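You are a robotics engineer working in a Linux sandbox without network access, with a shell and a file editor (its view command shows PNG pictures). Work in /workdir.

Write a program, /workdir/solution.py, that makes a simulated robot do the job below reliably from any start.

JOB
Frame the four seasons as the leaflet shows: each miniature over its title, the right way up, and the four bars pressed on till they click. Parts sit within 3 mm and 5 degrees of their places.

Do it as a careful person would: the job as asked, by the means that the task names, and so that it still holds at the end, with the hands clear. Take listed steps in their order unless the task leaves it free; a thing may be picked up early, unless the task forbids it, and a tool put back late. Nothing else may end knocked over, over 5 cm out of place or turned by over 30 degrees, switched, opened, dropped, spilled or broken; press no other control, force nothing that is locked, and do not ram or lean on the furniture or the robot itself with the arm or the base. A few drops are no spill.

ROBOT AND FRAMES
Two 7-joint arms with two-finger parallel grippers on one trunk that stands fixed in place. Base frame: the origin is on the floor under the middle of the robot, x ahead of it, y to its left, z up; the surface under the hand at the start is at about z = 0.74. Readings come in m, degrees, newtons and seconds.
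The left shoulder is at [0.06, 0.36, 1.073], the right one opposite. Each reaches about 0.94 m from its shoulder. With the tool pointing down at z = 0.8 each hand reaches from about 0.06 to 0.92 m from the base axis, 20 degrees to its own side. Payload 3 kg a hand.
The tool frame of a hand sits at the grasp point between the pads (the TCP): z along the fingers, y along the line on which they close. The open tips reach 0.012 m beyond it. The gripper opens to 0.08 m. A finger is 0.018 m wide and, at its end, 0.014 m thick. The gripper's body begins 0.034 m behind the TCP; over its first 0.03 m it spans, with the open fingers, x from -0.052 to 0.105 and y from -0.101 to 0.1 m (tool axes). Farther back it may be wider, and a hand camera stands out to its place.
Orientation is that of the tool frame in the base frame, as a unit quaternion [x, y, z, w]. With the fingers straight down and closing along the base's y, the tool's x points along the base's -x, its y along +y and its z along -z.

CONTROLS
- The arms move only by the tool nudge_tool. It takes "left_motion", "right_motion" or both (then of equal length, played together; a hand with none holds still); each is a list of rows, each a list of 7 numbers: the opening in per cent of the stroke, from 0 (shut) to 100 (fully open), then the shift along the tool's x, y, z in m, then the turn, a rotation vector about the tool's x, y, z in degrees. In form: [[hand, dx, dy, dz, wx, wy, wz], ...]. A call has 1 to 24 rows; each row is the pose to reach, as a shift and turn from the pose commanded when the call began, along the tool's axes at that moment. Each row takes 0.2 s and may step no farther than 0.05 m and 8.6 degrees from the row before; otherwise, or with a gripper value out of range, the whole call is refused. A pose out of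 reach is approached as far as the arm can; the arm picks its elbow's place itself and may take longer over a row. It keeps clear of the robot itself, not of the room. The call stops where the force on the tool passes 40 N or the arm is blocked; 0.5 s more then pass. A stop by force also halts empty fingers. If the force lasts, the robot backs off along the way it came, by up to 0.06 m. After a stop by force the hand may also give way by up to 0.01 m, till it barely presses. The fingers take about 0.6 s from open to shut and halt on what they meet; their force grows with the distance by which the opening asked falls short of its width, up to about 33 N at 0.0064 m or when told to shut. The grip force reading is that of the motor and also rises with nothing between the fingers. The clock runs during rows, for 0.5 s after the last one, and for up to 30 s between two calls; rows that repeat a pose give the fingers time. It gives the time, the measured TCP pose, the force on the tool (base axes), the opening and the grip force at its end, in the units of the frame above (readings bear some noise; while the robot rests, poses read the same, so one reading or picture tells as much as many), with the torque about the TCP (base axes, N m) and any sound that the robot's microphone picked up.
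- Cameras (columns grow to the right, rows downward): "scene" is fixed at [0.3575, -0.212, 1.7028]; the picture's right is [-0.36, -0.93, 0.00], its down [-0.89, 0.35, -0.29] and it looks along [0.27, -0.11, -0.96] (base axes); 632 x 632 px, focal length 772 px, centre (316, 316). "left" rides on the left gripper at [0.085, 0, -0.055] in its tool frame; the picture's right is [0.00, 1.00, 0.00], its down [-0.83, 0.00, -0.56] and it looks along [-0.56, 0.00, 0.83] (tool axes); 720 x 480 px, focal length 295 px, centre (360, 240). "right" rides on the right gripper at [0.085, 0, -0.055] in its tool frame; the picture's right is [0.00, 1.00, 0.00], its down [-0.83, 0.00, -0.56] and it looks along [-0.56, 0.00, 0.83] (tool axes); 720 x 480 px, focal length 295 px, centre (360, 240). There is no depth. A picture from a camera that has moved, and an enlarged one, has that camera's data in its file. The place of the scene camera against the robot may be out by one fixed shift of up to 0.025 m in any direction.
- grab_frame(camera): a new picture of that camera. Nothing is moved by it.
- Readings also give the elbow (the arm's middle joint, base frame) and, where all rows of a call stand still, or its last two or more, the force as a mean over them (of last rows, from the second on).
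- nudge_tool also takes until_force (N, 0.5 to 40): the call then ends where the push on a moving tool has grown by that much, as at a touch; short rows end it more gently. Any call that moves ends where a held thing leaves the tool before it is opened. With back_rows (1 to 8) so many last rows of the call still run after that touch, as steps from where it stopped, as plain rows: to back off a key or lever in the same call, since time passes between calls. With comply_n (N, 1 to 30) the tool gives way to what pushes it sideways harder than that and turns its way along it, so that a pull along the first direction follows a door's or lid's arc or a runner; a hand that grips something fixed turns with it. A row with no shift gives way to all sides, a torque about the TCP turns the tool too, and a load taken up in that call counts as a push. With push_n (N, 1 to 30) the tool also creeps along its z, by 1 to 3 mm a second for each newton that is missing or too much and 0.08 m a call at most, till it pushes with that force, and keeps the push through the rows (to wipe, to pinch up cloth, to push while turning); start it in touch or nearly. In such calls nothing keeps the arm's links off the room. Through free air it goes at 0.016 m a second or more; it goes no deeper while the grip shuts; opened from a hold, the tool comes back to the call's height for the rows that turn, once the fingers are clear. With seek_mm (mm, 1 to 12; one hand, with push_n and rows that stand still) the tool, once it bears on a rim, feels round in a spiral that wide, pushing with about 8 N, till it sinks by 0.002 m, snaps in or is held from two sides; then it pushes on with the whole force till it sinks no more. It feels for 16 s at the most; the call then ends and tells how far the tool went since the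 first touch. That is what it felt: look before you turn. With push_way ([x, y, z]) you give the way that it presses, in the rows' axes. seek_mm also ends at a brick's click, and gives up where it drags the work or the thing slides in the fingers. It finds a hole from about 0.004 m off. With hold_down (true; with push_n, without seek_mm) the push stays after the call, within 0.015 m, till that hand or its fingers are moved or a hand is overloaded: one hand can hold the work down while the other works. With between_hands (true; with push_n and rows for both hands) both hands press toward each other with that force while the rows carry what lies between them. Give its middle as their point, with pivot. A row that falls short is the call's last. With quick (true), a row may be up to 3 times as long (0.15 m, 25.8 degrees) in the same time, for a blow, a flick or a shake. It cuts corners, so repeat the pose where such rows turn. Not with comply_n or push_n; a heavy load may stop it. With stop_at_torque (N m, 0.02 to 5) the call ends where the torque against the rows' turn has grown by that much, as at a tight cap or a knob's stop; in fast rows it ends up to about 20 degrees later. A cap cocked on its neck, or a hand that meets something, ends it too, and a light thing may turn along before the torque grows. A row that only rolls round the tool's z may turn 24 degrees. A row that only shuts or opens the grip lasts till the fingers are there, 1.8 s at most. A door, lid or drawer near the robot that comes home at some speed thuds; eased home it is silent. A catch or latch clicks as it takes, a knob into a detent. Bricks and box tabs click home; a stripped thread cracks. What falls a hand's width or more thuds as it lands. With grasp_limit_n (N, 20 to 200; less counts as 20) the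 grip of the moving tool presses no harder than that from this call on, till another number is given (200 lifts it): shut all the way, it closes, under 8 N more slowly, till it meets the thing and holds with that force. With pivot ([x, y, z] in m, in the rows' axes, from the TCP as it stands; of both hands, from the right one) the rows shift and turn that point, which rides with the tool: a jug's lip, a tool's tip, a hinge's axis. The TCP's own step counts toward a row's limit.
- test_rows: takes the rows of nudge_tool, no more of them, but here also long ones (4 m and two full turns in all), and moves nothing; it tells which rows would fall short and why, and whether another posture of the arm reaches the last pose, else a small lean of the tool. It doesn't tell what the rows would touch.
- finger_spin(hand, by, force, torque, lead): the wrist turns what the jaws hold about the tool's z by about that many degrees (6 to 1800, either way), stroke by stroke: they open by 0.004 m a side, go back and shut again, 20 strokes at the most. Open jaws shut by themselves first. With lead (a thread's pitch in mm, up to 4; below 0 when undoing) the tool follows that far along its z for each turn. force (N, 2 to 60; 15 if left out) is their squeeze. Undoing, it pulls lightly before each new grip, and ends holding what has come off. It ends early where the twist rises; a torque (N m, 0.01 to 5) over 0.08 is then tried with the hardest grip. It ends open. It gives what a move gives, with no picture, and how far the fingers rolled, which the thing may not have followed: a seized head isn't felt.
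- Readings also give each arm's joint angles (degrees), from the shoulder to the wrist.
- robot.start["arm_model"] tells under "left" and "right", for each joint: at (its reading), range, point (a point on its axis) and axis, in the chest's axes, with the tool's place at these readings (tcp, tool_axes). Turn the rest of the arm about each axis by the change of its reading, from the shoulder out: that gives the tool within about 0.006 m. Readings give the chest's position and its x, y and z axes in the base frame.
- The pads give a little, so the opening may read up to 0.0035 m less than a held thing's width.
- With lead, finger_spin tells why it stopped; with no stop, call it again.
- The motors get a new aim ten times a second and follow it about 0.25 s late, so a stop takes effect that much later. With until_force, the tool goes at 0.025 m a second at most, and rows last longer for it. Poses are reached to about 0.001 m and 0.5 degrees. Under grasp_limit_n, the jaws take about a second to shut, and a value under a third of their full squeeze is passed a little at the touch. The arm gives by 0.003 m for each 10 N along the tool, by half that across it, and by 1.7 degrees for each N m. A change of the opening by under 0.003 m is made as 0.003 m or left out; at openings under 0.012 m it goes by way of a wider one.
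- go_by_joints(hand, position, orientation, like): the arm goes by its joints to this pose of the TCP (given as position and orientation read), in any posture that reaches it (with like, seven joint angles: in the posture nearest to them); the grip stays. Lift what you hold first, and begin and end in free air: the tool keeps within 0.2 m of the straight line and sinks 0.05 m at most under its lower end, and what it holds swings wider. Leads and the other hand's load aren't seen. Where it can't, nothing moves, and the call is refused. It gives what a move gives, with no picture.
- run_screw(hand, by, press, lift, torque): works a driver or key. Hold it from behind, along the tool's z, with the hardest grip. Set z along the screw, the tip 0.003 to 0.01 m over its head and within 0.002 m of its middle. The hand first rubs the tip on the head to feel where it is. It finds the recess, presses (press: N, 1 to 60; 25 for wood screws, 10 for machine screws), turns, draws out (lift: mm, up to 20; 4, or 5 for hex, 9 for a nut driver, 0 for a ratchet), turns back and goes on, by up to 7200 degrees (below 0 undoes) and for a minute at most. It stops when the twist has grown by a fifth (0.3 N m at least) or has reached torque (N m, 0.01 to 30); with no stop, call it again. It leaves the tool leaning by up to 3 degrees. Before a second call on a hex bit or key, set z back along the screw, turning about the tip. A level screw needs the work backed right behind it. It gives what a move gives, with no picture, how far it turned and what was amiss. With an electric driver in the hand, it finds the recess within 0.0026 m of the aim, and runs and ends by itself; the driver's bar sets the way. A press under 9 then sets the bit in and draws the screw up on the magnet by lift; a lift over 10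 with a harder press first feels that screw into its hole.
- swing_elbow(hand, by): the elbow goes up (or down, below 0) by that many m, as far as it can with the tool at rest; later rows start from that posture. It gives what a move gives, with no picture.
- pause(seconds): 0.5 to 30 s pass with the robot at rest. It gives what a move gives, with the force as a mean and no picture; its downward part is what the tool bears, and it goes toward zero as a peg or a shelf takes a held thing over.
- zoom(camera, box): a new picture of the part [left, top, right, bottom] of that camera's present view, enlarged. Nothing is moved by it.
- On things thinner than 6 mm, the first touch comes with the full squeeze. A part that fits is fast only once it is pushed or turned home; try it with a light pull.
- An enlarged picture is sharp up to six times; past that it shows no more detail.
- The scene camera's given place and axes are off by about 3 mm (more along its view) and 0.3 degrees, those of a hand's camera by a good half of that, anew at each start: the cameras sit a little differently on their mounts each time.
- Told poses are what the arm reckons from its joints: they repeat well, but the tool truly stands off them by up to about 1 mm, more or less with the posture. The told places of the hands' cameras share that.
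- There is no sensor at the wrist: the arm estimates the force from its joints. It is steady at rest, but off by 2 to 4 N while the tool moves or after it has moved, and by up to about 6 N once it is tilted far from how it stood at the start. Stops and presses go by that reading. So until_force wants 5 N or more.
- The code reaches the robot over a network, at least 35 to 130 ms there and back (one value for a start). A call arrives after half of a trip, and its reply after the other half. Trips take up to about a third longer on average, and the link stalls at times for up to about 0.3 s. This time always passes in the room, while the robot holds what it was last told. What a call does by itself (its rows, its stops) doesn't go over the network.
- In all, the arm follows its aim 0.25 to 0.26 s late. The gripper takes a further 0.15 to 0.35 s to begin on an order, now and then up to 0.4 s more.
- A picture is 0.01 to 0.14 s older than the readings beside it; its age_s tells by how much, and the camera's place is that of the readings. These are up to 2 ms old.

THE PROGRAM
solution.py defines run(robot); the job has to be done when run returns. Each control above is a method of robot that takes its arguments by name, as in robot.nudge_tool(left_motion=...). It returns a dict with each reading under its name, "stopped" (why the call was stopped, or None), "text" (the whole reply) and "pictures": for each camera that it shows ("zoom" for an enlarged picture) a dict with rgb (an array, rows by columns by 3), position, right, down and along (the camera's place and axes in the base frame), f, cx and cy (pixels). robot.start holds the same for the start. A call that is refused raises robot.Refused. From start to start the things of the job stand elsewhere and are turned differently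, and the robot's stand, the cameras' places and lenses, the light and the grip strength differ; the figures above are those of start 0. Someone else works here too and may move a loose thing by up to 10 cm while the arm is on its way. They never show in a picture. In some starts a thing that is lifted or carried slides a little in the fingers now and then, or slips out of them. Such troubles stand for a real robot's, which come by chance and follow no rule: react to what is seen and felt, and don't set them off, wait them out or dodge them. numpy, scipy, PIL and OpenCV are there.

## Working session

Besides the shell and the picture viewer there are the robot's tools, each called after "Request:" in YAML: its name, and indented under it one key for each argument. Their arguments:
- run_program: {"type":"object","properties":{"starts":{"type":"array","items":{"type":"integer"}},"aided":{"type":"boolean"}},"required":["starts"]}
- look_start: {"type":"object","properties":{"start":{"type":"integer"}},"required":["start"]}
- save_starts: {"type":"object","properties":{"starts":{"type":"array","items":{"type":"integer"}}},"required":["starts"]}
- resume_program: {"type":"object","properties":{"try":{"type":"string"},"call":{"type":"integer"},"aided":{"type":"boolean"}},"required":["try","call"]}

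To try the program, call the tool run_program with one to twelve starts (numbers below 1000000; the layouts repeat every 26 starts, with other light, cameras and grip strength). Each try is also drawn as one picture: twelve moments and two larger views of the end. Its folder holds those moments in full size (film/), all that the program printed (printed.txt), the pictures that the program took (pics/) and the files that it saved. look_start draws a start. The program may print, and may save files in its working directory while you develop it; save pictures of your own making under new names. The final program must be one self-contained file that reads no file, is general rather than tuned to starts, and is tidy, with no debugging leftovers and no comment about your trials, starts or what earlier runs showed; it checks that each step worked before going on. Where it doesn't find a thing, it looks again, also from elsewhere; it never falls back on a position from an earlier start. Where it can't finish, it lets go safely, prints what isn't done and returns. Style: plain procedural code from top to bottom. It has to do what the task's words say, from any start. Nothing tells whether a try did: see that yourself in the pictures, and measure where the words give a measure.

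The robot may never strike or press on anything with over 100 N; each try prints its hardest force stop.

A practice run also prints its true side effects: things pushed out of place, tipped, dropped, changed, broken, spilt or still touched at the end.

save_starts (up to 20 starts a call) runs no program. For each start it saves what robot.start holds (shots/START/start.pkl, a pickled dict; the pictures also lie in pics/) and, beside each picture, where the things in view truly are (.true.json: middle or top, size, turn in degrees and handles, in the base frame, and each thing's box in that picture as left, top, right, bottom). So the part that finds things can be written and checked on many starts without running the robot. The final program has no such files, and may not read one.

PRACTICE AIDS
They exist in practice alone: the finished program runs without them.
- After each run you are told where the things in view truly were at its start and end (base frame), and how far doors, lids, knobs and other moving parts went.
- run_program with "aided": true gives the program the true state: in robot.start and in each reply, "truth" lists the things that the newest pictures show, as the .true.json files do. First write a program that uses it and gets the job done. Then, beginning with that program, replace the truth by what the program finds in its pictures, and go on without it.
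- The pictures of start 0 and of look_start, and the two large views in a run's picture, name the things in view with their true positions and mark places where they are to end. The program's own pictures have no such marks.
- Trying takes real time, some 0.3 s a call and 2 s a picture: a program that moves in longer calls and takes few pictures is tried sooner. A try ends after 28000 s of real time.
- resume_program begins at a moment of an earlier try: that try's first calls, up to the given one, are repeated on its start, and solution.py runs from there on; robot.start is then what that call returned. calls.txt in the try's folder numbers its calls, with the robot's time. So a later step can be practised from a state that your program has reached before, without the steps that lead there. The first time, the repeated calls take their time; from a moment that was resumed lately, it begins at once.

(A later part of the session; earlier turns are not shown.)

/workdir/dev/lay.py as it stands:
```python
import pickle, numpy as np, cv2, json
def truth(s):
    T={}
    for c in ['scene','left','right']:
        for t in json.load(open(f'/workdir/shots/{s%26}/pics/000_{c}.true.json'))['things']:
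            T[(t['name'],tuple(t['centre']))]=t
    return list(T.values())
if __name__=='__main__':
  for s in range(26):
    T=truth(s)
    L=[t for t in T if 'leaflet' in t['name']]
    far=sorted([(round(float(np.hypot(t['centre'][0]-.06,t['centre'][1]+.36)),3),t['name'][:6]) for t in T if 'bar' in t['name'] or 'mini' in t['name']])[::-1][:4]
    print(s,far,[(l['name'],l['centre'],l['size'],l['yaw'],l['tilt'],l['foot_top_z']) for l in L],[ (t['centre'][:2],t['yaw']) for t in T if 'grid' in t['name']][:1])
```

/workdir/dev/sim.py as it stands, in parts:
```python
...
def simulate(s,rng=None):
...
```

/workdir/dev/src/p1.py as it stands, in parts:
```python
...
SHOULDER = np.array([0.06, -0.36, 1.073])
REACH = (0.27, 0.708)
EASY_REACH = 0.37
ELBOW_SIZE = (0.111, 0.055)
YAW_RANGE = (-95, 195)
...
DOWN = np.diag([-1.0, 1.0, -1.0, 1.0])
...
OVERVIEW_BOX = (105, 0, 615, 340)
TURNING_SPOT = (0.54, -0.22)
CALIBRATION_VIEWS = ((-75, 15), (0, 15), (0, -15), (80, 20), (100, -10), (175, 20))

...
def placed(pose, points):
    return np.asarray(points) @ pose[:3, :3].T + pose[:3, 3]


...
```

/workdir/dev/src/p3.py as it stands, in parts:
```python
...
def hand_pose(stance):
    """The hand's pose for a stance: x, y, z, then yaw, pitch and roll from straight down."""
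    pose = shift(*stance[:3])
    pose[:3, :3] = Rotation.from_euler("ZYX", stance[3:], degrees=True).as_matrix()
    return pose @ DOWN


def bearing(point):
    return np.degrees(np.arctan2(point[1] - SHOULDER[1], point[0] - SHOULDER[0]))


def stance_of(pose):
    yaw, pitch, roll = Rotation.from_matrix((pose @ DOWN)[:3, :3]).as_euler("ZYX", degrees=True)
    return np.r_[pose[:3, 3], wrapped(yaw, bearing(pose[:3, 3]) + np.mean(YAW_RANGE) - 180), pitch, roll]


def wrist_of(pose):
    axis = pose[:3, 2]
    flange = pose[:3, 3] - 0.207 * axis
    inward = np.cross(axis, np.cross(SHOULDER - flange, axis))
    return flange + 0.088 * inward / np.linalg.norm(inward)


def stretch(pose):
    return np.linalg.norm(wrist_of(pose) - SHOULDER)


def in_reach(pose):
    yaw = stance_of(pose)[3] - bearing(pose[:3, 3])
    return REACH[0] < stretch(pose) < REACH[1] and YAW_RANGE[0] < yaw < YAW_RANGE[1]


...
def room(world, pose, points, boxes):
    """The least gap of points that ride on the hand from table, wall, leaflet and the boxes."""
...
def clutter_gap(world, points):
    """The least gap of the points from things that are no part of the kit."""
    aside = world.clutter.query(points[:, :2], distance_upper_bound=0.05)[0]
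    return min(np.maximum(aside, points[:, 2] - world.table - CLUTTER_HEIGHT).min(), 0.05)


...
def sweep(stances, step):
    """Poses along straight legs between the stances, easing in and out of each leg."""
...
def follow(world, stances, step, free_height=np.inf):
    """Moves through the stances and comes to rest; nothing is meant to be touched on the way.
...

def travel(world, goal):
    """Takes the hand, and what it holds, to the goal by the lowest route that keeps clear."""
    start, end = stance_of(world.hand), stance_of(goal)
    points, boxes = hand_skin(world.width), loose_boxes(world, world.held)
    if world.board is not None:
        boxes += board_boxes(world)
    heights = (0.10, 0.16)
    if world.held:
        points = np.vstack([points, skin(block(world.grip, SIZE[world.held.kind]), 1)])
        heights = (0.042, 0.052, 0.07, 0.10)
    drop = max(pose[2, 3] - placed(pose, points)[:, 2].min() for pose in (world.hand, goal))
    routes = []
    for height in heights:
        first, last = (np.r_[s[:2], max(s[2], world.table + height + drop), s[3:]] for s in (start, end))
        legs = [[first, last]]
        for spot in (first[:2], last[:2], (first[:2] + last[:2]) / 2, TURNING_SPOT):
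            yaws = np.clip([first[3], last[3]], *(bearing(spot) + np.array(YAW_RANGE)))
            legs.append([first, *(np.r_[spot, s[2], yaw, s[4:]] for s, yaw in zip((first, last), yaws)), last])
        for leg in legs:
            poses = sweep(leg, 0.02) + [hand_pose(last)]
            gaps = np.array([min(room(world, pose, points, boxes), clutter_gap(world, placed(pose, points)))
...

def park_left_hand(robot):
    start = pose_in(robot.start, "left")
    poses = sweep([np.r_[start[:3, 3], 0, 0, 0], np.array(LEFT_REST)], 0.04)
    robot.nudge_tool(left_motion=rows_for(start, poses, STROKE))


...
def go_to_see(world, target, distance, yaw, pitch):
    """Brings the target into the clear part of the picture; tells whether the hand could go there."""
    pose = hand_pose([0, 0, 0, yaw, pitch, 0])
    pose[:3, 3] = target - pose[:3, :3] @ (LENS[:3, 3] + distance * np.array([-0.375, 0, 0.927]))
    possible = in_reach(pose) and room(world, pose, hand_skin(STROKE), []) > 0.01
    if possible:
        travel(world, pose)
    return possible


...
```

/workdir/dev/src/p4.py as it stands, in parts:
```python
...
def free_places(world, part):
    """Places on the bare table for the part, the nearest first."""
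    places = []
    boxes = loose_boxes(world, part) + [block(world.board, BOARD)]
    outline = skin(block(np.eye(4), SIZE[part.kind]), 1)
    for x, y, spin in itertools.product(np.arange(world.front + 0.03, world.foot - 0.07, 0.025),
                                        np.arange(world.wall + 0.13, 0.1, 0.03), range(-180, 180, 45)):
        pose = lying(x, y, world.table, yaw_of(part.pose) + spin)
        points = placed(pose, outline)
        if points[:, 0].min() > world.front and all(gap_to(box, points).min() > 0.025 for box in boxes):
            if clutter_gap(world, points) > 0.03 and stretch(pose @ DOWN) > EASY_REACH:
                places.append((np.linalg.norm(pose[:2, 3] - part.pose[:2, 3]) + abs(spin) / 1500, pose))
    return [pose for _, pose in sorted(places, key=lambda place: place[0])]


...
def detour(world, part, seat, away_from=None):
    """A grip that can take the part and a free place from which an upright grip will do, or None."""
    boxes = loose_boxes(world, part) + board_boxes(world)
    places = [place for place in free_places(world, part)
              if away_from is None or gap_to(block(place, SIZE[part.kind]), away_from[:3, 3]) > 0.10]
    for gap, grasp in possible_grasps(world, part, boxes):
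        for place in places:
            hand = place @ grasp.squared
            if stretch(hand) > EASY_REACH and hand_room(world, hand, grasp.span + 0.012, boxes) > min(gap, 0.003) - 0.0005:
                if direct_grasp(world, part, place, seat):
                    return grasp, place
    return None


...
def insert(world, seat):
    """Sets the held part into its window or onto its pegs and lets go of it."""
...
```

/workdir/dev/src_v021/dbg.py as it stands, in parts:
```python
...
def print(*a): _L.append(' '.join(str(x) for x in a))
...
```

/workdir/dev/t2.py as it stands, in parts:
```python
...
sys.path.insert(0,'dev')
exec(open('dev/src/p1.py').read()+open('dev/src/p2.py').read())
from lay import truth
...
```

```bash
cd /workdir && cat > dev/t12.py <<'E'
import sys; sys.argv,A=sys.argv[:1],sys.argv[1:]
exec(open('/workdir/dev/sim.py').read())
R=simulate(int(A[0]),np.random.default_rng(int(A[0])) if int(A[0])>=26 else None); L=[l for l in R.log if l[5]==A[1]]
last=None
for l in L[::int(A[2])]:
    s=stance_of(l[7])
    if last is not None and abs(l[6]-last).max()<.5: continue
    last=l[6]; print(f'clr {l[0]*1e3:.0f} sv {l[2]:.3f} e{l[4]*1e3:.0f}',l[6].round().astype(int),(s*(1e3,1e3,1e3,1,1,1)).round().astype(int), f'{stretch(l[7]):.3f}')
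E
python dev/t12.py 2 0a 2 | cut -c1-150;  python dev/t12.py 14 0a 2 | cut -c1-150
```

```text
2: clr -61@0a q4 152@ov sv 0.037@0a q3 66@5a err 0@cal tk37/6 cal6 [0sum [-90 -16 0] g4.7 0.31] [5lon [180 0 -21] g4.2 0.08] 5s
clr 93 sv 0.089 e0 [  3  62 -19  72   3  41  62] [ 816 -518  778  -69  -16    0] 0.665
clr 95 sv 0.090 e0 [  4  59 -19  73   3  42  62] [ 816 -518  801  -69  -16    0] 0.661
clr 108 sv 0.109 e0 [  7  53 -20  86   2  36  63] [ 783 -507  801  -69  -16    0] 0.627
clr 121 sv 0.125 e0 [ 10  46 -21  99   1  30  64] [ 738 -493  801  -69  -16    0] 0.582
clr 132 sv 0.129 e0 [ 14  40 -23 111   0  25  66] [ 694 -478  801  -69  -16    0] 0.536
clr 142 sv 0.117 e0 [ 18  35 -25 121  -2  20  68] [ 649 -464  801  -69  -16    0] 0.491
clr 150 sv 0.103 e0 [ 22  31 -28 131  -3  15  70] [ 605 -449  801  -69  -16    0] 0.446
clr 158 sv 0.090 e0 [ 28  26 -32 140  -6  12  74] [ 560 -435  801  -69  -16    0] 0.401
clr 164 sv 0.081 e0 [ 33  24 -36 146  -8   9  77] [ 527 -424  801  -69  -16    0] 0.368
clr 155 sv 0.073 e0 [ 29  23 -34 147 -11   5  69] [ 527 -424  801  -59  -16    0] 0.361
clr 138 sv 0.063 e0 [ 23  22 -29 148 -16   0  59] [ 527 -424  801  -46  -16    0] 0.353
clr 117 sv 0.054 e0 [ 14  21 -23 149 -22  -3  48] [ 527 -424  801  -33  -16    0] 0.348
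clr 91 sv 0.045 e0 [  3  21 -15 149 -28  -6  37] [ 527 -424  801  -19  -16    0] 0.345
clr 58 sv 0.039 e0 [-12  21  -3 148 -35  -6  27] [ 527 -424  801   -6  -16    0] 0.344
clr 21 sv 0.037 e0 [-29  22  11 147 -41  -4  15] [ 527 -424  801    7  -16    0] 0.345
clr -19 sv 0.043 e0 [-46  25  26 146 -45   0   2] [ 527 -424  801   20  -16    0] 0.349
clr -16 sv 0.056 e0 [-47  24  30 148 -27   0 -20] [ 527 -424  801   27  -16    0] 0.352
clr -47 sv 0.067 e0 [-58  28  39 146 -32   5 -33] [ 527 -424  801   40  -16    0] 0.359
clr -33 sv 0.078 e0 [-55  26  39 147 -13   6 -54] [ 527 -424  801   47  -16    0] 0.363
clr 29 sv 0.063 e0 [-35  21  27 145  31   8 -87] [ 527 -424  801   47  -16    0] 0.363
clr 114 sv 0.065 e0 [   7   20  -11  141   62   18 -109] [ 527 -424  801   47  -16    0] 0.363
clr 161 sv 0.081 e0 [  31   24  -35  140   73   26 -115] [ 527 -424  801   47  -16    0] 0.363
clr 156 sv 0.091 e0 [  30   24  -35  139   67   30 -124] [ 527 -424  801   60  -16    0] 0.374
clr 152 sv 0.101 e0 [  28   25  -35  138   61   34 -133] [ 527 -424  801   73  -16    0] 0.385
clr 149 sv 0.111 e0 [  27   25  -35  136   56   38 -141] [ 527 -424  801   87  -16    0] 0.397
clr 148 sv 0.121 e0 [  27   26  -35  135   50   40 -150] [ 527 -424  801  100  -16    0] 0.409
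clr 147 sv 0.130 e0 [  26   26  -35  133   45   43 -158] [ 527 -424  801  113  -16    0] 0.420
clr 148 sv 0.138 e0 [  26   27  -34  132   39   45 -166] [ 527 -424  801  126  -16    0] 0.430
clr 149 sv 0.144 e0 [  25   27  -34  131   34   46 -174] [ 527 -424  801  139  -16    0] 0.438
clr 150 sv 0.144 e0 [  26   28  -33  130   29   46 -183] [ 527 -424  801  153  -16    0] 0.443
clr 152 sv 0.145 e0 [  25   29  -32  130   29   45 -186] [ 527 -424  790  156  -16    0] 0.446
clr 154 sv 0.144 e0 [  24   31  -31  129   30   44 -187] [ 527 -424  779  156  -16    0] 0.447
clr 154 sv 0.142 e0 [  24   32  -30  129   31   43 -187] [ 527 -424  771  156  -16    0] 0.449
clr 155 sv 0.141 e0 [  23   34  -29  128   32   42 -188] [ 527 -424  760  156  -16    0] 0.451
clr 154 sv 0.142 e0 [  23   33  -30  128   31   43 -187] [ 530 -425  768  156  -16    0] 0.452
clr 152 sv 0.144 e0 [  24   31  -31  128   30   45 -186] [ 534 -427  784  156  -16    0] 0.454
clr 151 sv 0.144 e0 [  24   30  -32  128   28   46 -186] [ 537 -428  795  156  -16    0] 0.456
clr 149 sv 0.142 e0 [  25   28  -34  128   27   48 -184] [ 537 -428  810  156  -16    0] 0.454
clr 141 sv 0.132 e0 [  28   21  -37  129   22   52 -181] [ 537 -428  854  156  -16    0] 0.452
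clr 138 sv 0.126 e0 [  31   17  -39  130   22   52 -170] [ 542 -417  878  146  -14    0] 0.446
clr 131 sv 0.115 e0 [  35   12  -42  132   20   50 -154] [ 549 -401  910  133  -11    0] 0.438
clr 111 sv 0.134 e0 [  20    7  -25  132   14   49 -143] [ 553 -393  926  127  -10    0] 0.436
clr 103 sv 0.148 e0 [   6    4  -11  133   11   48 -133] [ 556 -385  942  120   -9    0] 0.435
clr 106 sv 0.147 e0 [   8    1  -10  132    8   49 -115] [ 563 -369  975  107   -6    0] 0.437
clr 110 sv 0.147 e0 [  9  -2  -9 131   4  51 -97] [ 570 -354 1007   94   -4    0] 0.446
clr 110 sv 0.146 e0 [ 10  -3  -7 127   1  56 -80] [ 577 -338 1039   81   -1    0] 0.462
clr 111 sv 0.143 e0 [ 10  -3  -6 122  -2  62 -63] [ 584 -322 1071   68    1    0] 0.485
clr 114 sv 0.138 e0 [ 11  -2  -4 116  -3  69 -47] [ 591 -307 1103   55    4    0] 0.515
clr 118 sv 0.131 e0 [ 12   0  -3 108  -4  78 -33] [ 598 -291 1135   42    7    0] 0.549
clr 123 sv 0.121 e0 [ 12   4  -2  98  -3  87 -19] [ 604 -275 1168   29    9    0] 0.585
clr 129 sv 0.108 e0 [13  8 -2 87 -1 96 -6] [ 611 -260 1200   16   12    0] 0.622
clr 135 sv 0.090 e0 [ 13  14  -3  75   3 106   8] [ 618 -244 1232    3   14    0] 0.657
clr 137 sv 0.085 e0 [ 13  15  -3  71   4 108  11] [ 620 -240 1240    0   15    0] 0.666
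14: clr 51@0p q4 152@ov sv 0.043@4p q3 91@0a err 9@0a tk36/11 cal6 [0sum [78 40 0] g2.3 0.31] [0 FAIL the hand fell short of] [2win [-90 -16 0] g4.7 0
clr 53 sv 0.080 e0 [   4   68  -15   66  -37   18 -108] [ 891 -444  777  143   40    0] 0.673
clr 53 sv 0.082 e0 [   4   65  -14   68  -37   18 -109] [ 891 -444  799  143   40    0] 0.668
clr 74 sv 0.084 e0 [   9   60  -19   80  -40   14 -102] [ 860 -424  799  143   40    0] 0.637
clr 105 sv 0.078 e0 [ 17  54 -25  92 -44   9 -93] [ 819 -398  799  143   40    0] 0.597
clr 138 sv 0.071 e0 [ 26  51 -32 101 -48   5 -85] [ 777 -371  799  143   40    0] 0.558
clr 173 sv 0.066 e0 [ 36  49 -39 110 -51   2 -77] [ 736 -345  799  143   40    0] 0.520
clr 208 sv 0.063 e0 [ 47  48 -46 117 -53   0 -70] [ 695 -319  799  143   40    0] 0.484
clr 241 sv 0.062 e0 [ 57  48 -52 124 -55  -2 -64] [ 654 -292  799  143   40    0] 0.450
clr 269 sv 0.063 e0 [ 67  47 -56 131 -55  -3 -60] [ 612 -266  799  143   40    0] 0.419
clr 288 sv 0.066 e0 [ 76  46 -60 137 -55  -2 -56] [ 571 -240  799  143   40    0] 0.390
clr 297 sv 0.069 e0 [ 83  45 -61 140 -54   0 -53] [ 540 -220  799  143   40    0] 0.371
clr 341 sv 0.057 e0 [ 87  56 -68 141 -58 -16 -52] [ 540 -220  799  152   40    0] 0.360
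clr 340 sv 0.091 e0 [ 87  55 -65 145 -38 -18 -73] [ 540 -220  799  155   40    0] 0.357
clr 317 sv 0.109 e0 [  82   47  -50  148   14  -17 -122] [ 540 -220  799  155   40    0] 0.357
clr 292 sv 0.065 e0 [  72   43  -37  145   42  -20 -151] [ 543 -231  799  155   40    0] 0.356
clr 254 sv 0.074 e0 [  60   40  -33  146   34  -26 -151] [ 555 -275  799  155   40    0] 0.353
clr 218 sv 0.083 e0 [  50   39  -31  147   26  -29 -151] [ 566 -319  799  155   40    0] 0.356
clr 185 sv 0.091 e0 [  41   39  -30  146   18  -32 -151] [ 578 -364  799  155   40    0] 0.363
clr 160 sv 0.096 e0 [  34   39  -30  145   12  -33 -151] [ 587 -397  799  155   40    0] 0.371
clr 163 sv 0.101 e7 [  33   43  -28  143   12  -33 -149] [ 583 -399  772  155   39    1] 0.381
clr 164 sv 0.102 e6 [  33   43  -29  143   11  -33 -149] [ 583 -399  772  155   39    1] 0.381
clr 166 sv 0.102 e7 [  33   44  -29  143   11  -33 -148] [ 583 -399  769  155   38    1] 0.382
clr 168 sv 0.104 e9 [  33   45  -29  142   10  -33 -147] [ 581 -400  760  155   38    1] 0.385
clr 169 sv 0.105 e9 [  34   46  -29  143   10  -33 -146] [ 581 -400  760  155   38    1] 0.385
clr 168 sv 0.102 e0 [  35   43  -31  144    9  -32 -147] [ 581 -400  776  155   38    1] 0.378
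clr 160 sv 0.082 e0 [  42   31  -38  149   11  -25 -153] [ 581 -400  840  155   38    1] 0.353
clr 171 sv 0.072 e0 [  51   29  -45  149   18  -19 -155] [ 582 -396  864  152   38    1] 0.349
clr 238 sv 0.086 e0 [  76   36  -65  145   33    0 -150] [ 585 -383  896  139   36    1] 0.362
clr 291 sv 0.123 e0 [  88   45  -78  141   35   20 -139] [ 589 -370  928  126   34    1] 0.387
clr 316 sv 0.141 e0 [  92   52  -85  134   34   38 -127] [ 592 -356  960  113   32    1] 0.419
clr 325 sv 0.140 e0 [  91   55  -89  127   32   53 -115] [ 595 -343  992  100   30    1] 0.456
clr 265 sv 0.121 e0 [ 90  41 -87 124  15  55 -98] [ 597 -336 1008   94   29    1] 0.475
clr 119 sv 0.085 e0 [ 71  11 -63 124 -23  57 -71] [ 597 -336 1008   94   29    1] 0.475
clr 87 sv 0.134 e0 [ 37   6 -26 123 -30  60 -66] [ 597 -336 1008   94   29    1] 0.475
clr 80 sv 0.142 e0 [ 20   6  -9 119 -29  66 -62] [ 598 -330 1024   87   28    1] 0.494
clr 84 sv 0.136 e0 [ 21   7  -9 111 -22  76 -54] [ 602 -317 1056   74   26    1] 0.531
clr 87 sv 0.128 e0 [ 21   9  -9 103 -16  84 -46] [ 605 -303 1088   61   24    1] 0.564
clr 90 sv 0.119 e0 [ 21  11 -10  96 -11  92 -36] [ 608 -290 1120   48   22    0] 0.593
clr 92 sv 0.110 e0 [ 21  12 -10  89  -6  98 -25] [ 611 -277 1152   36   20    0] 0.617
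clr 93 sv 0.101 e0 [ 21  14 -11  82  -1 103 -13] [ 614 -263 1184   23   18    0] 0.638
clr 95 sv 0.091 e0 [ 21  15 -12  76   3 106   0] [ 618 -250 1216   10   16    0] 0.655
clr 96 sv 0.084 e0 [ 21  15 -13  71   6 108   9] [ 620 -240 1240    0   15    0] 0.666
```

```bash
cd /workdir && python - <<'E'
p=open('dev/src/p1.py').read()
p=p.replace("REACH = (0.27, 0.708)\nEASY_REACH = 0.37\n","UPPER_ARM, FOREARM, FOREARM_KINK = 0.3266, 0.3928, 12.1\nREACH = (0.27, 0.708)\nLEAST_BEND, EASY_BEND = -15, 10\n")
p=p.replace('TURNING_SPOT = (0.54, -0.22)\n','TURNING_SPOTS = ((0.54, -0.22), (0.64, -0.26))\n')
open('dev/src/p1.py','w').write(p)
p=open('dev/src/p3.py').read()
p=p.replace('''def in_reach(pose):
    yaw = stance_of(pose)[3] - bearing(pose[:3, 3])
    return REACH[0] < stretch(pose) < REACH[1] and YAW_RANGE[0] < yaw < YAW_RANGE[1]
''','''def bend(pose):
    """The angle between forearm and hand; where it is small, the elbow swings about wildly."""
    way = wrist_of(pose) - SHOULDER
    length, level = np.linalg.norm(way), np.hypot(*way[:2])
    at_wrist = np.arccos(min((length ** 2 + FOREARM ** 2 - UPPER_ARM ** 2) / (2 * length * FOREARM), 1))
    outward = np.arctan2(pose[:2, 2] @ way[:2] / level, -pose[2, 2])
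    return 90 - FOREARM_KINK - np.degrees(at_wrist - np.arctan2(way[2], level) + outward)


def in_reach(pose):
    yaw = stance_of(pose)[3] - bearing(pose[:3, 3])
    return REACH[0] < stretch(pose) < REACH[1] and YAW_RANGE[0] < yaw < YAW_RANGE[1] and bend(pose) > LEAST_BEND
''')
a=p.index("    routes = []\n"); b=p.index("def park_left_hand")
p=p[:a]+'''    least_bend = min(EASY_BEND, bend(world.hand), bend(goal)) - 3
    routes = []
    for height, leg in ((height, leg) for height in heights for leg in legs(start, end, world.table + drop + height)):
        poses = sweep(leg, 0.02) + [hand_pose(leg[-1])]
        gaps = np.array([min(room(world, pose, points, boxes), clutter_gap(world, placed(pose, points)))
                         for pose in poses])
        cost = (40 * np.maximum(0.011 - gaps, 0).sum() + 100 * max(max(map(stretch, poses)) - REACH[1], 0)
                + 0.03 * max(least_bend - min(map(bend, poses)), 0))
        routes.append((cost + 3 * height + 0.001 * len(poses), leg, height))
        if cost == 0:
            break
    _, leg, height = min(routes, key=lambda route: route[0])
    follow(world, [start, *leg, end], 0.025 if world.held else 0.04, world.table + drop + height - 0.002)


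'''+p[b:]
p=p.replace('''def travel(world, goal):''','''def legs(start, end, height):
    """Ways between two stances, no lower than the height: straight, or turning the hand at some spot."""
    first, last = (np.r_[stance[:2], max(stance[2], height), stance[3:]] for stance in (start, end))
    yield [first, last]
    for lean, spot in itertools.product((1, 0), (first[:2], last[:2], (first[:2] + last[:2]) / 2, *TURNING_SPOTS)):
        yaws = np.clip([first[3], last[3]], *(bearing(spot) + np.array(YAW_RANGE)))
        yield [first, *(np.r_[spot, s[2], yaw, lean * s[4:]] for s, yaw in zip((first, last), yaws)), last]


def travel(world, goal):''')
p=p.replace("possible = in_reach(pose) and room(","possible = in_reach(pose) and bend(pose) > EASY_BEND and room(")
open('dev/src/p3.py','w').write(p)
p=open('dev/src/p4.py').read()
p=p.replace("stretch(hand) > EASY_REACH","bend(hand) > EASY_BEND").replace("stretch(pose @ DOWN) > EASY_REACH","bend(pose @ DOWN) > EASY_BEND")
open('dev/src/p4.py','w').write(p)
E
export OMP_NUM_THREADS=1 OPENBLAS_NUM_THREADS=1; (python dev/sim.py $(seq 0 12) > /tmp/a.txt 2>&1 & python dev/sim.py $(seq 13 25) > /tmp/b.txt 2>&1; wait); cat /tmp/a.txt /tmp/b.txt | cut -c1-190
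```

```text
0: clr 75@3p q4 159@3p sv 0.053@3i q3 67@4a err 0@4a tk20/12 cal5 [0sum [-90 -8 0] g5.8 0.52] [5lon [180 0 0] g2.6 0.01] [4lon [180 0 -15] g6.3 0.05] 6s
1: clr 76@3p q4 154@3p sv 0.055@3p q3 67@4a err 0@4a tk16/7 cal5 [3aut [180 -8 0] g5.8 0.12] [4lon [ 0 0 -12] g8.6 0.12] 4s
2: clr 88@0a q4 152@ov sv 0.049@cal q3 66@5a err 0@cal tk33/6 cal6 [0sum [-90 -16 0] g4.7 0.31] [5lon [180 0 -21] g4.2 0.08] 6s
3: clr 54@0p q4 152@ov sv 0.040@2a q3 53@4i err 0@cal tk23/6 cal6 [0sum [-162 -16 0] g4.7 0.30] [2win [90 40 0] g2.3 0.07] [5lon [180 0 -9] g5.3 0.04] 10s
4: clr 52@cal q4 159@cal sv 0.054@7p q3 66@5a err 0@6i tk14/7 cal5 [0sum [-90 0 -5] g2.4 0.18] [2win [-102 -16 0] g4.7 0.08] [3aut [90 0 0] g7.0 0.03] [5lon [180 0 -15] g7.2 0.05] 10s
5: clr 53@1p q4 152@ov sv 0.062@cal q3 61@0a err 0@cal tk14/6 cal6 [0sum [180 -8 0] g5.1 0.19] [1spr [-90 0 0] g6.6 0.03] [2win [180 8 0] g5.4 0.03] [4lon [180 0 -15] g4.5 0.17] 7s
6: clr 65@3p q4 152@ov sv 0.062@cal q3 66@0i err 0@cal tk16/7 cal6 [1spr [-96 -16 0] g4.7 0.41] [4lon [180 0 -18] g5.6 0.05] 6s
7: clr 86@2p q4 152@ov sv 0.046@1p q3 57@2i err 0@6p tk18/4 cal5 [0sum [90 -8 0] g5.3 0.46] [1spr [180 -8 0] g5.8 0.01] [2win [-90 16 0] g4.7 0.04] 6s
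8: clr 107@0p q4 161@3p sv 0.051@3i q3 54@2i err 0@4p tk13/4 cal5 [0sum [18 8 0] g4.8 0.29] [1spr [0 0 0] g5.1 0.01] [4lon [ 0 0 12] g6.2 0.04] 6s
9: clr 55@1p q4 152@ov sv 0.051@4p q3 63@0a err 0@cal tk12/7 cal6 [0sum [78 24 0] g3.7 0.38] [1spr [0 0 0] g5.9 0.02] [4lon [180 0 -21] g4.2 0.15] 7s
10: clr 48@3p q4 156@3p sv 0.059@0p q3 65@0i err 0@cal tk17/7 cal6 [4lon [180 0 -9] g7.5 0.04] 4s
11: clr 62@3p q4 152@ov sv 0.059@7p q3 67@0i err 0@cal tk11/7 cal6 [1spr [0 0 0] g7.0 0.03] [4lon [180 0 -15] g4.5 0.14] 5s
12: clr 41@3p q4 155@3p sv 0.062@cal q3 66@4a err 0@5i tk31/8 cal5 [4lon [180 0 -15] g4.5 0.05] 4s
13: clr 70@ov q4 152@ov sv 0.054@5p q3 67@4a err 0@cal tk20/6 cal6 [1spr [-78 -16 0] g4.7 0.07] [5lon [180 0 -15] g7.2 0.09] [4lon [180 0 -15] g7.2 0.05] 9s
14: clr 52@0p q4 152@ov sv 0.043@4p q3 62@4i err 0@cal tk27/5 cal6 [0sum [78 40 0] g2.3 0.33] [2win [-90 -16 0] g4.7 0.07] [3aut [-168 -16 0] g4.7 0.06] [4lon [ 0 0 12] g8.6 0.06] 10s
15: clr 45@3p q4 158@3p sv 0.059@3p q3 66@4a err 0@0a tk17/7 cal5 [0sum [ 90 -16 0] g4.7 0.46] [1spr [ 96 -16 0] g4.7 0.52] [4lon [180 0 -18] g5.6 0.06] 9s
16: clr 84@0p q4 159@3p sv 0.049@cal q3 53@4i err 0@cal tk22/6 cal6 [1spr [ 6 -8 0] g5.8 0.05] [2win [ 0 -8 0] g4.9 0.14] [5lon [180 0 -15] g4.5 0.06] 7s
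17: clr 61@cal q4 156@cal sv 0.059@cal q3 53@4i err 0@5i tk17/6 cal5 [1spr [ 0 -16 0] g4.7 0.08] [4lon [180 0 -6] g8.2 0.03] 5s
18: clr 52@3p q4 155@3p sv 0.054@cal q3 65@0i err 0@cal tk13/6 cal6 [1spr [0 0 0] g7.0 0.01] [4lon [180 0 -15] g4.5 0.05] 4s
19: clr 43@3p q4 154@cal sv 0.059@cal q3 66@4a err 0@5i tk35/7 cal5 [0sum [-90 0 0] g7.0 0.32] [4lon [180 0 -18] g5.6 0.06] 5s
20: clr 56@1p q4 152@ov sv 0.047@cal q3 53@3i err 0@cal tk8/6 cal6 [1spr [6 0 0] g7.0 0.04] [4lon [180 0 -6] g6.9 0.03] 5s
21: clr 53@1p q4 152@ov sv 0.050@cal q3 66@4a err 0@cal tk18/6 cal6 [1spr [ 0 -16 0] g4.7 0.07] [4lon [180 0 -15] g7.2 0.05] 5s
22: clr 57@3p q4 152@ov sv 0.048@4p q3 67@3i err 0@cal tk26/9 cal6 [0sum [ 78 -16 0] g4.7 0.11] [5lon [180 0 -9] g2.1 0.03] [4lon [180 0 -24] g2.7 0.10] 7s
23: clr 50@3p q4 152@ov sv 0.044@4p q3 58@4i err 0@cal tk12/4 cal6 [1spr [96 -8 0] g4.6 0.10] [2win [0 8 0] g5.8 0.04] [3aut [-90 0 0] g6.1 0.03] [4lon [0 0 9] g10.1 0.27] [5lon [180 0 -24] 
24: clr 49@3p q4 154@3p sv 0.060@cal q3 66@4a err 0@cal tk18/6 cal6 [0sum [ 0 -16 0] g4.7 0.26] [4lon [180 0 -15] g5.0 0.05] 5s
25: clr 27@3p q4 163@3p sv 0.049@cal q3 67@4a err 0@cal tk30/6 cal6 [1spr [ 90 -16 0] g4.7 0.12] [3aut [96 -8 0] g5.3 0.15] [4lon [180 0 -15] g4.5 0.12] 7s
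```

```bash
cd /workdir && export OMP_NUM_THREADS=1 OPENBLAS_NUM_THREADS=1; (python dev/sim.py $(seq 26 64) > /tmp/a.txt 2>&1 & python dev/sim.py $(seq 65 103) > /tmp/b.txt 2>&1; wait); cat /tmp/a.txt /tmp/b.txt | awk '{split($3,a,"@"); split($7,b,"@"); split($11,c,"@"); if (a[1]<30 || b[1]<0.035 || c[1]>1 || /FAIL/ || /Error/) print}' | cut -c1-250
```

```text
51: clr 27@3p q4 163@3p sv 0.049@cal q3 67@4a err 0@cal tk30/6 cal6 [1spr [ 90 -16 0] g4.7 0.12] [3aut [96 -8 0] g5.3 0.15] [4lon [180 0 -15] g4.5 0.12] 7s
62: clr 52@3p q4 156@3p sv 0.059@4p q3 63@1i err 0@cal tk16/4 cal6 [0spr [180 0 0] g7.0 0.23] [0 FAIL there is no way to tak] [5 FAIL there is no way to tak] [4lon [180 0 -9] g7.5 0.04] 10s
63: clr 60@1p q4 152@ov sv 0.059@7p q3 60@0a err 0@cal tk8/7 cal6 [0spr [0 0 0] g7.0 0.21] [0 FAIL there is no way to tak] [5 FAIL there is no way to tak] [4lon [180 0 -15] g4.5 0.14] 11s
69: clr 28@3p q4 156@3p sv 0.059@cal q3 53@4i err 0@5i tk21/6 cal5 [1spr [ 0 -16 0] g4.7 0.08] [3aut [12 0 0] g6.1 0.08] [4lon [180 0 -6] g8.2 0.03] 6s
81: clr 65@0a q4 152@ov sv 0.046@cal q3 66@0a err 0@cal tk27/7 cal6 [0spr [0 0 0] g7.0 0.01] [0win [-24 -16 0] g3.4 0.09] [0lon [180 0 -9] g1.3 0.43] [0 FAIL there is no way to tak] 14s
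103: clr 27@3p q4 163@3p sv 0.049@cal q3 67@4a err 0@cal tk24/6 cal6 [1spr [ 90 -16 0] g4.7 0.09] [3aut [96 -8 0] g5.3 0.15] [4lon [180 0 -15] g4.5 0.12] 7s
```

```bash
cd /workdir && grep -vE "^  (ERR|t=)" runs/021_start5/log.txt | awk '/seat 5|seat 4/{c++} c>=1' | sed 's/board .* clutter [0-9]*//' | cut -c1-170 | head -60
```

```text
next_move [0.0s] seat 5 long bar [180.   0.   0.] place None
  bar measure_loose pic57 q=0.90 d=[-0.11 -0.63  0.81  0.02 -0.24 -0.03]
  grip long bar pic58 edge q=0.91 w=0.017 d=[-0.09 -0.03  1.6   0.13  0.24  0.14]
pick [0.2s] long bar w=0.017 stance [ 0.81 -0.24  0.78 87.13  0.18 -0.13] grip [-0.09 -0.03  1.6   0.13  0.24  0.14]
@201 insert
  grip long bar pic60 edge q=0.93 w=0.017 d=[-0.02  0.    0.3   0.08 -0.45  0.05]
  grip long bar pic62 edge q=0.97 w=0.017 d=[-0.31  0.01  0.23  0.01 -0.07 -0.01]
  grip long bar pic63 edge q=0.97 w=0.017 d=[ 0.27  0.05  0.07  0.07 -0.14  0.03]
  LOW [-0.42  0.3   0.48  0.43  0.31  0.12]
  bar finish pic64 q=0.95 d=[-0.56 -0.14  1.    0.    0.71  0.08]
SEATED [-0.56 -0.14  1.    0.    0.71  0.08]
  PRESS True [ 1.01  0.23 -0.12]
@218 survey
survey [2.8s]  lon(0.855,-0.213,0.7396,-90) sho(0.683,-0.081,0.7396,-0) sho(0.713,-0.032,0.7396,-8)
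next_move [0.3s] seat 4 long bar [180.   0. -15.] place (0.803,-0.376,0.7396,-135)
  bar measure_loose pic66 q=0.98 d=[-5.51 -0.56 -1.5  -0.14  0.09  0.04]
pick TROUBLE the fingers met something at the long bar
Looking again: the fingers met something at the long bar.
@232 survey
inspect [2.5s] long bar found True sure True propped False (0.862,-0.214,0.7396,-87) tilt 0.0 pic68
survey [5.5s]  lon(0.862,-0.214,0.7396,-87) sho(0.712,-0.033,0.7396,-8) sho(0.683,-0.081,0.7396,-0)
next_move [0.3s] seat 4 long bar [180.   0. -18.] place (0.799,-0.376,0.7396,-177)
  bar measure_loose pic69 q=0.00 d=[-0.07  2.28 -0.04 -0.01 -0.    1.47]
pick TROUBLE the long bar is no longer where it was
Looking again: the long bar is no longer where it was.
@246 survey
  bar sight_bars pic70 q=0.00 d=[-0. -0.  0.  0.  0. -0.]
inspect [2.7s] long bar found True sure True propped True (0.851,-0.220,0.7189,91) tilt 8.6 pic71
survey [5.5s]  lon(0.851,-0.220,0.7189,91) sho(0.682,-0.081,0.7396,-0) sho(0.711,-0.032,0.7396,-8)
next_move TROUBLE there is no way to take hold of the long bar
Looking again: there is no way to take hold of the long bar.
@258 survey
  bar sight_bars pic72 q=0.00 d=[-0.   -0.26 -0.   -0.01  0.   -0.09]
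inspect [2.4s] long bar found True sure False propped False (0.861,-0.213,0.7396,-89) tilt 0.0 pic73
survey [5.2s]  sho(0.682,-0.081,0.7396,-0) sho(0.711,-0.032,0.7396,-8) lon(0.861,-0.213,0.7396,-89)
next_move [0.4s] seat 4 long bar [180.   0. -18.] place (0.816,-0.406,0.7396,-134)
  bar measure_loose pic74 q=0.00 d=[-0.04 -1.77  0.07  0.01 -0.   -1.3 ]
pick TROUBLE the long bar is no longer where it was
Looking again: the long bar is no longer where it was.
@273 survey
inspect [2.5s] long bar found True sure True propped False (0.860,-0.214,0.7396,-89) tilt 0.0 pic76
survey [5.0s]  lon(0.860,-0.214,0.7396,-89) sho(0.682,-0.081,0.7396,-0) sho(0.712,-0.032,0.7396,-8)
next_move [0.3s] seat 4 long bar [180.   0. -18.] place (0.819,-0.226,0.7396,-89)
  bar measure_loose pic77 q=0.32 d=[-0.01 -0.64  0.05  0.    0.01 -1.21]
pick TROUBLE the long bar is no longer where it was
Looking again: the long bar is no longer where it was.
@287 survey
inspect [2.4s] long bar found True sure True propped True (0.850,-0.220,0.7186,91) tilt 8.2 pic79
survey [4.8s]  lon(0.850,-0.220,0.7186,91) sho(0.683,-0.081,0.7396,-0) sho(0.712,-0.032,0.7396,-8)
next_move TROUBLE there is no way to take hold of the long bar
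Looking again: there is no way to take hold of the long bar.
@299 survey
inspect [2.5s] long bar found True sure True propped True (0.851,-0.220,0.7197,91) tilt 7.7 pic81
survey [4.8s]  lon(0.851,-0.220,0.7197,91) sho(0.682,-0.081,0.7396,-0) sho(0.712,-0.032,0.7396,-8)
next_move TROUBLE there is no way to take hold of the long bar
Looking again: there is no way to take hold of the long bar.
@312 survey
inspect [2.8s] long bar found True sure True propped True (0.851,-0.220,0.7204,91) tilt 7.1 pic83
survey [5.2s]  sho(0.878,-0.368,0.7396,89) lon(0.851,-0.220,0.7204,91) sho(0.712,-0.033,0.7396,-8)
next_move [1.8s] seat 4 short bar [  0.   0. -24.] place (0.798,-0.406,0.7396,-1)
```

```bash
cd /workdir && python dev/ov.py 021_start5 65 66 69 71; grep -n -A3 "pic66" runs/021_start5/log.txt | cut -c1-200; grep "^survey" runs/021_start5/log.txt | sed -n 9,11p | cut -c1-120; python - <<'E'
import sys; sys.path.insert(0,'dev')
from lay import truth
for t in truth(5):
    if 'bar' in t['name'] or 'board' in t['name']: print(t['name'],t['centre'],t['yaw'])
E
```

```text
122:  bar measure_loose pic66 q=0.98 d=[-5.51 -0.56 -1.5  -0.14  0.09  0.04]
123-  t=453.2 row 10 (right hand): the force on the tool changed by as much as [] F=[0.1, 0.4, -0.5] w=0.0299
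124-pick TROUBLE the fingers met something at the long bar
125-Looking again: the fingers met something at the long bar.
survey [2.9s] board (0.672,-0.229,0.7396,-90) wall -0.536 foot 0.890 front 0.344 clutter 1747 lon(0.811,-0.212,0.7396,87
survey [2.8s] board (0.673,-0.229,0.7396,-90) wall -0.536 foot 0.890 front 0.348 clutter 1733 lon(0.855,-0.213,0.7396,-9
survey [5.5s] board (0.672,-0.229,0.7396,-90) wall -0.536 foot 0.892 front 0.344 clutter 1795 lon(0.862,-0.214,0.7396,-8
frame backboard [0.671, -0.227, 0.752] -90.0
long frame bar [0.81, -0.209, 0.752] -93.0
short frame bar [0.681, -0.079, 0.752] -90.0
long frame bar [0.853, -0.21, 0.752] -90.0
short frame bar [0.711, -0.03, 0.752] -98.0
```

View /workdir/dev/a.png

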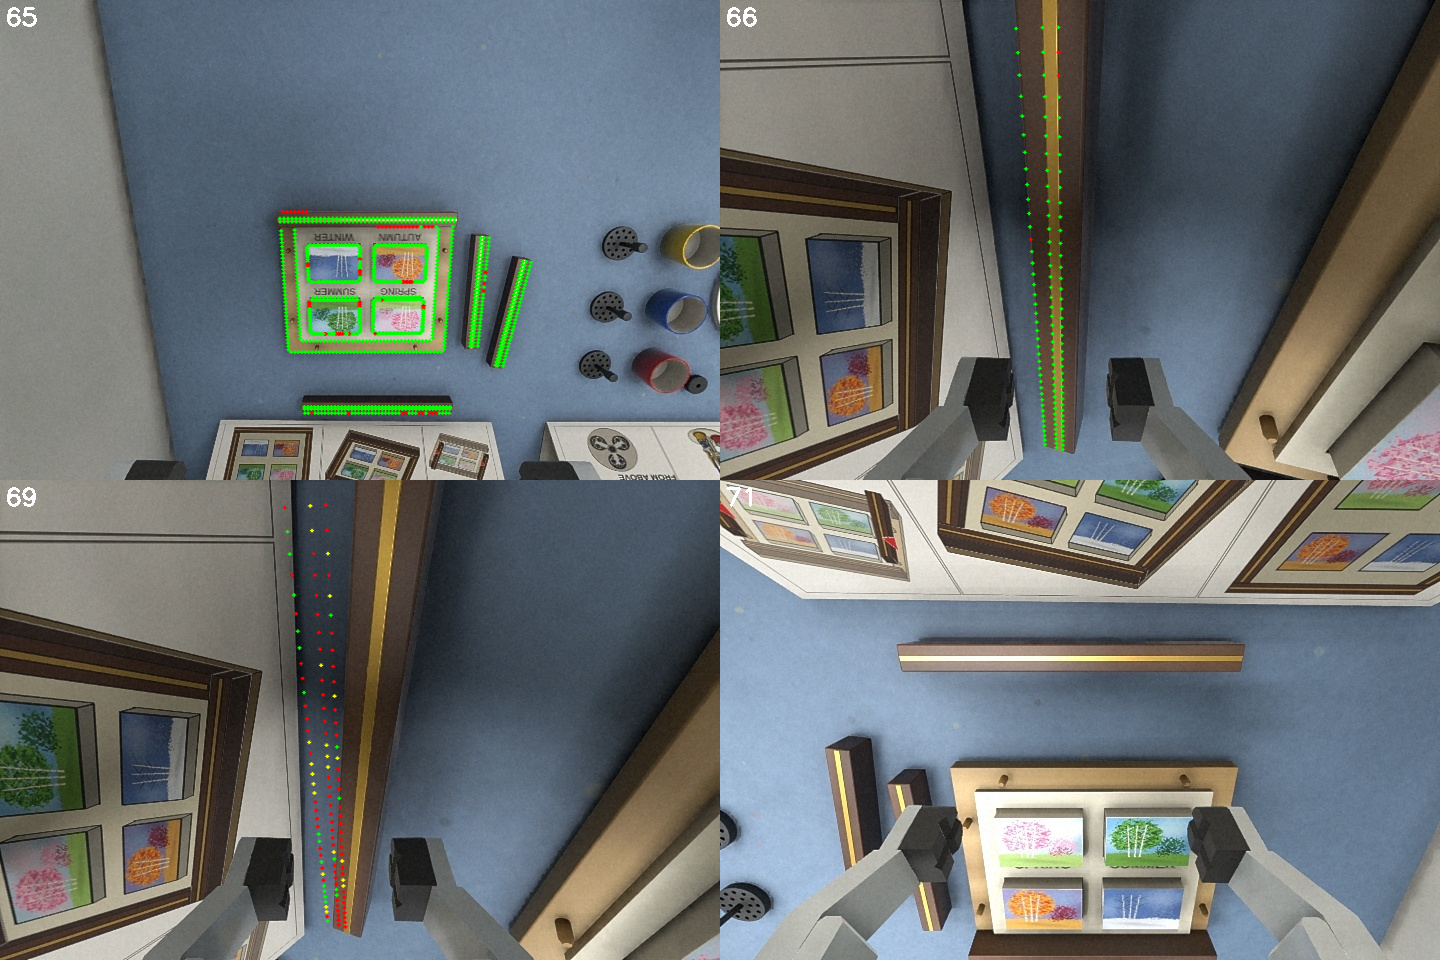

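```bash
cd /workdir && python - <<'E'
import cv2,numpy as np
d='runs/021_start5/'
a=cv2.imread(d+'v071.jpg')[100:230,150:550]; b=cv2.imread(d+'v067.jpg')[360:450,260:500]; c=cv2.imread(d+'v065.jpg')[360:450,260:500]; e=cv2.imread(d+'v068.jpg')
r=lambda i,w: cv2.resize(i,None,fx=w/i.shape[1],fy=w/i.shape[1],interpolation=cv2.INTER_CUBIC)
L=np.vstack([r(a,720),r(c,720),r(b,720)]); R=np.zeros_like(L); R[:480]=e
cv2.imwrite('dev/a.png',np.hstack([L,R]))
E
ls runs/021_start5/film; tail -3 runs/021_start5/printed.txt | cut -c1-300
```

```text
00_0s.png
01_32s.png
02_69s.png
03_100s.png
04_128s.png
05_163s.png
06_222s.png
07_283s.png
08_356s.png
09_444s.png
10_580s.png
11_703s.png
Looking again: the short bar is no longer where it was.
Not done: long bar, short bar, short bar.
END filled [0, 1, 2, 3, 5] elbow 0.17 cpu 109
```

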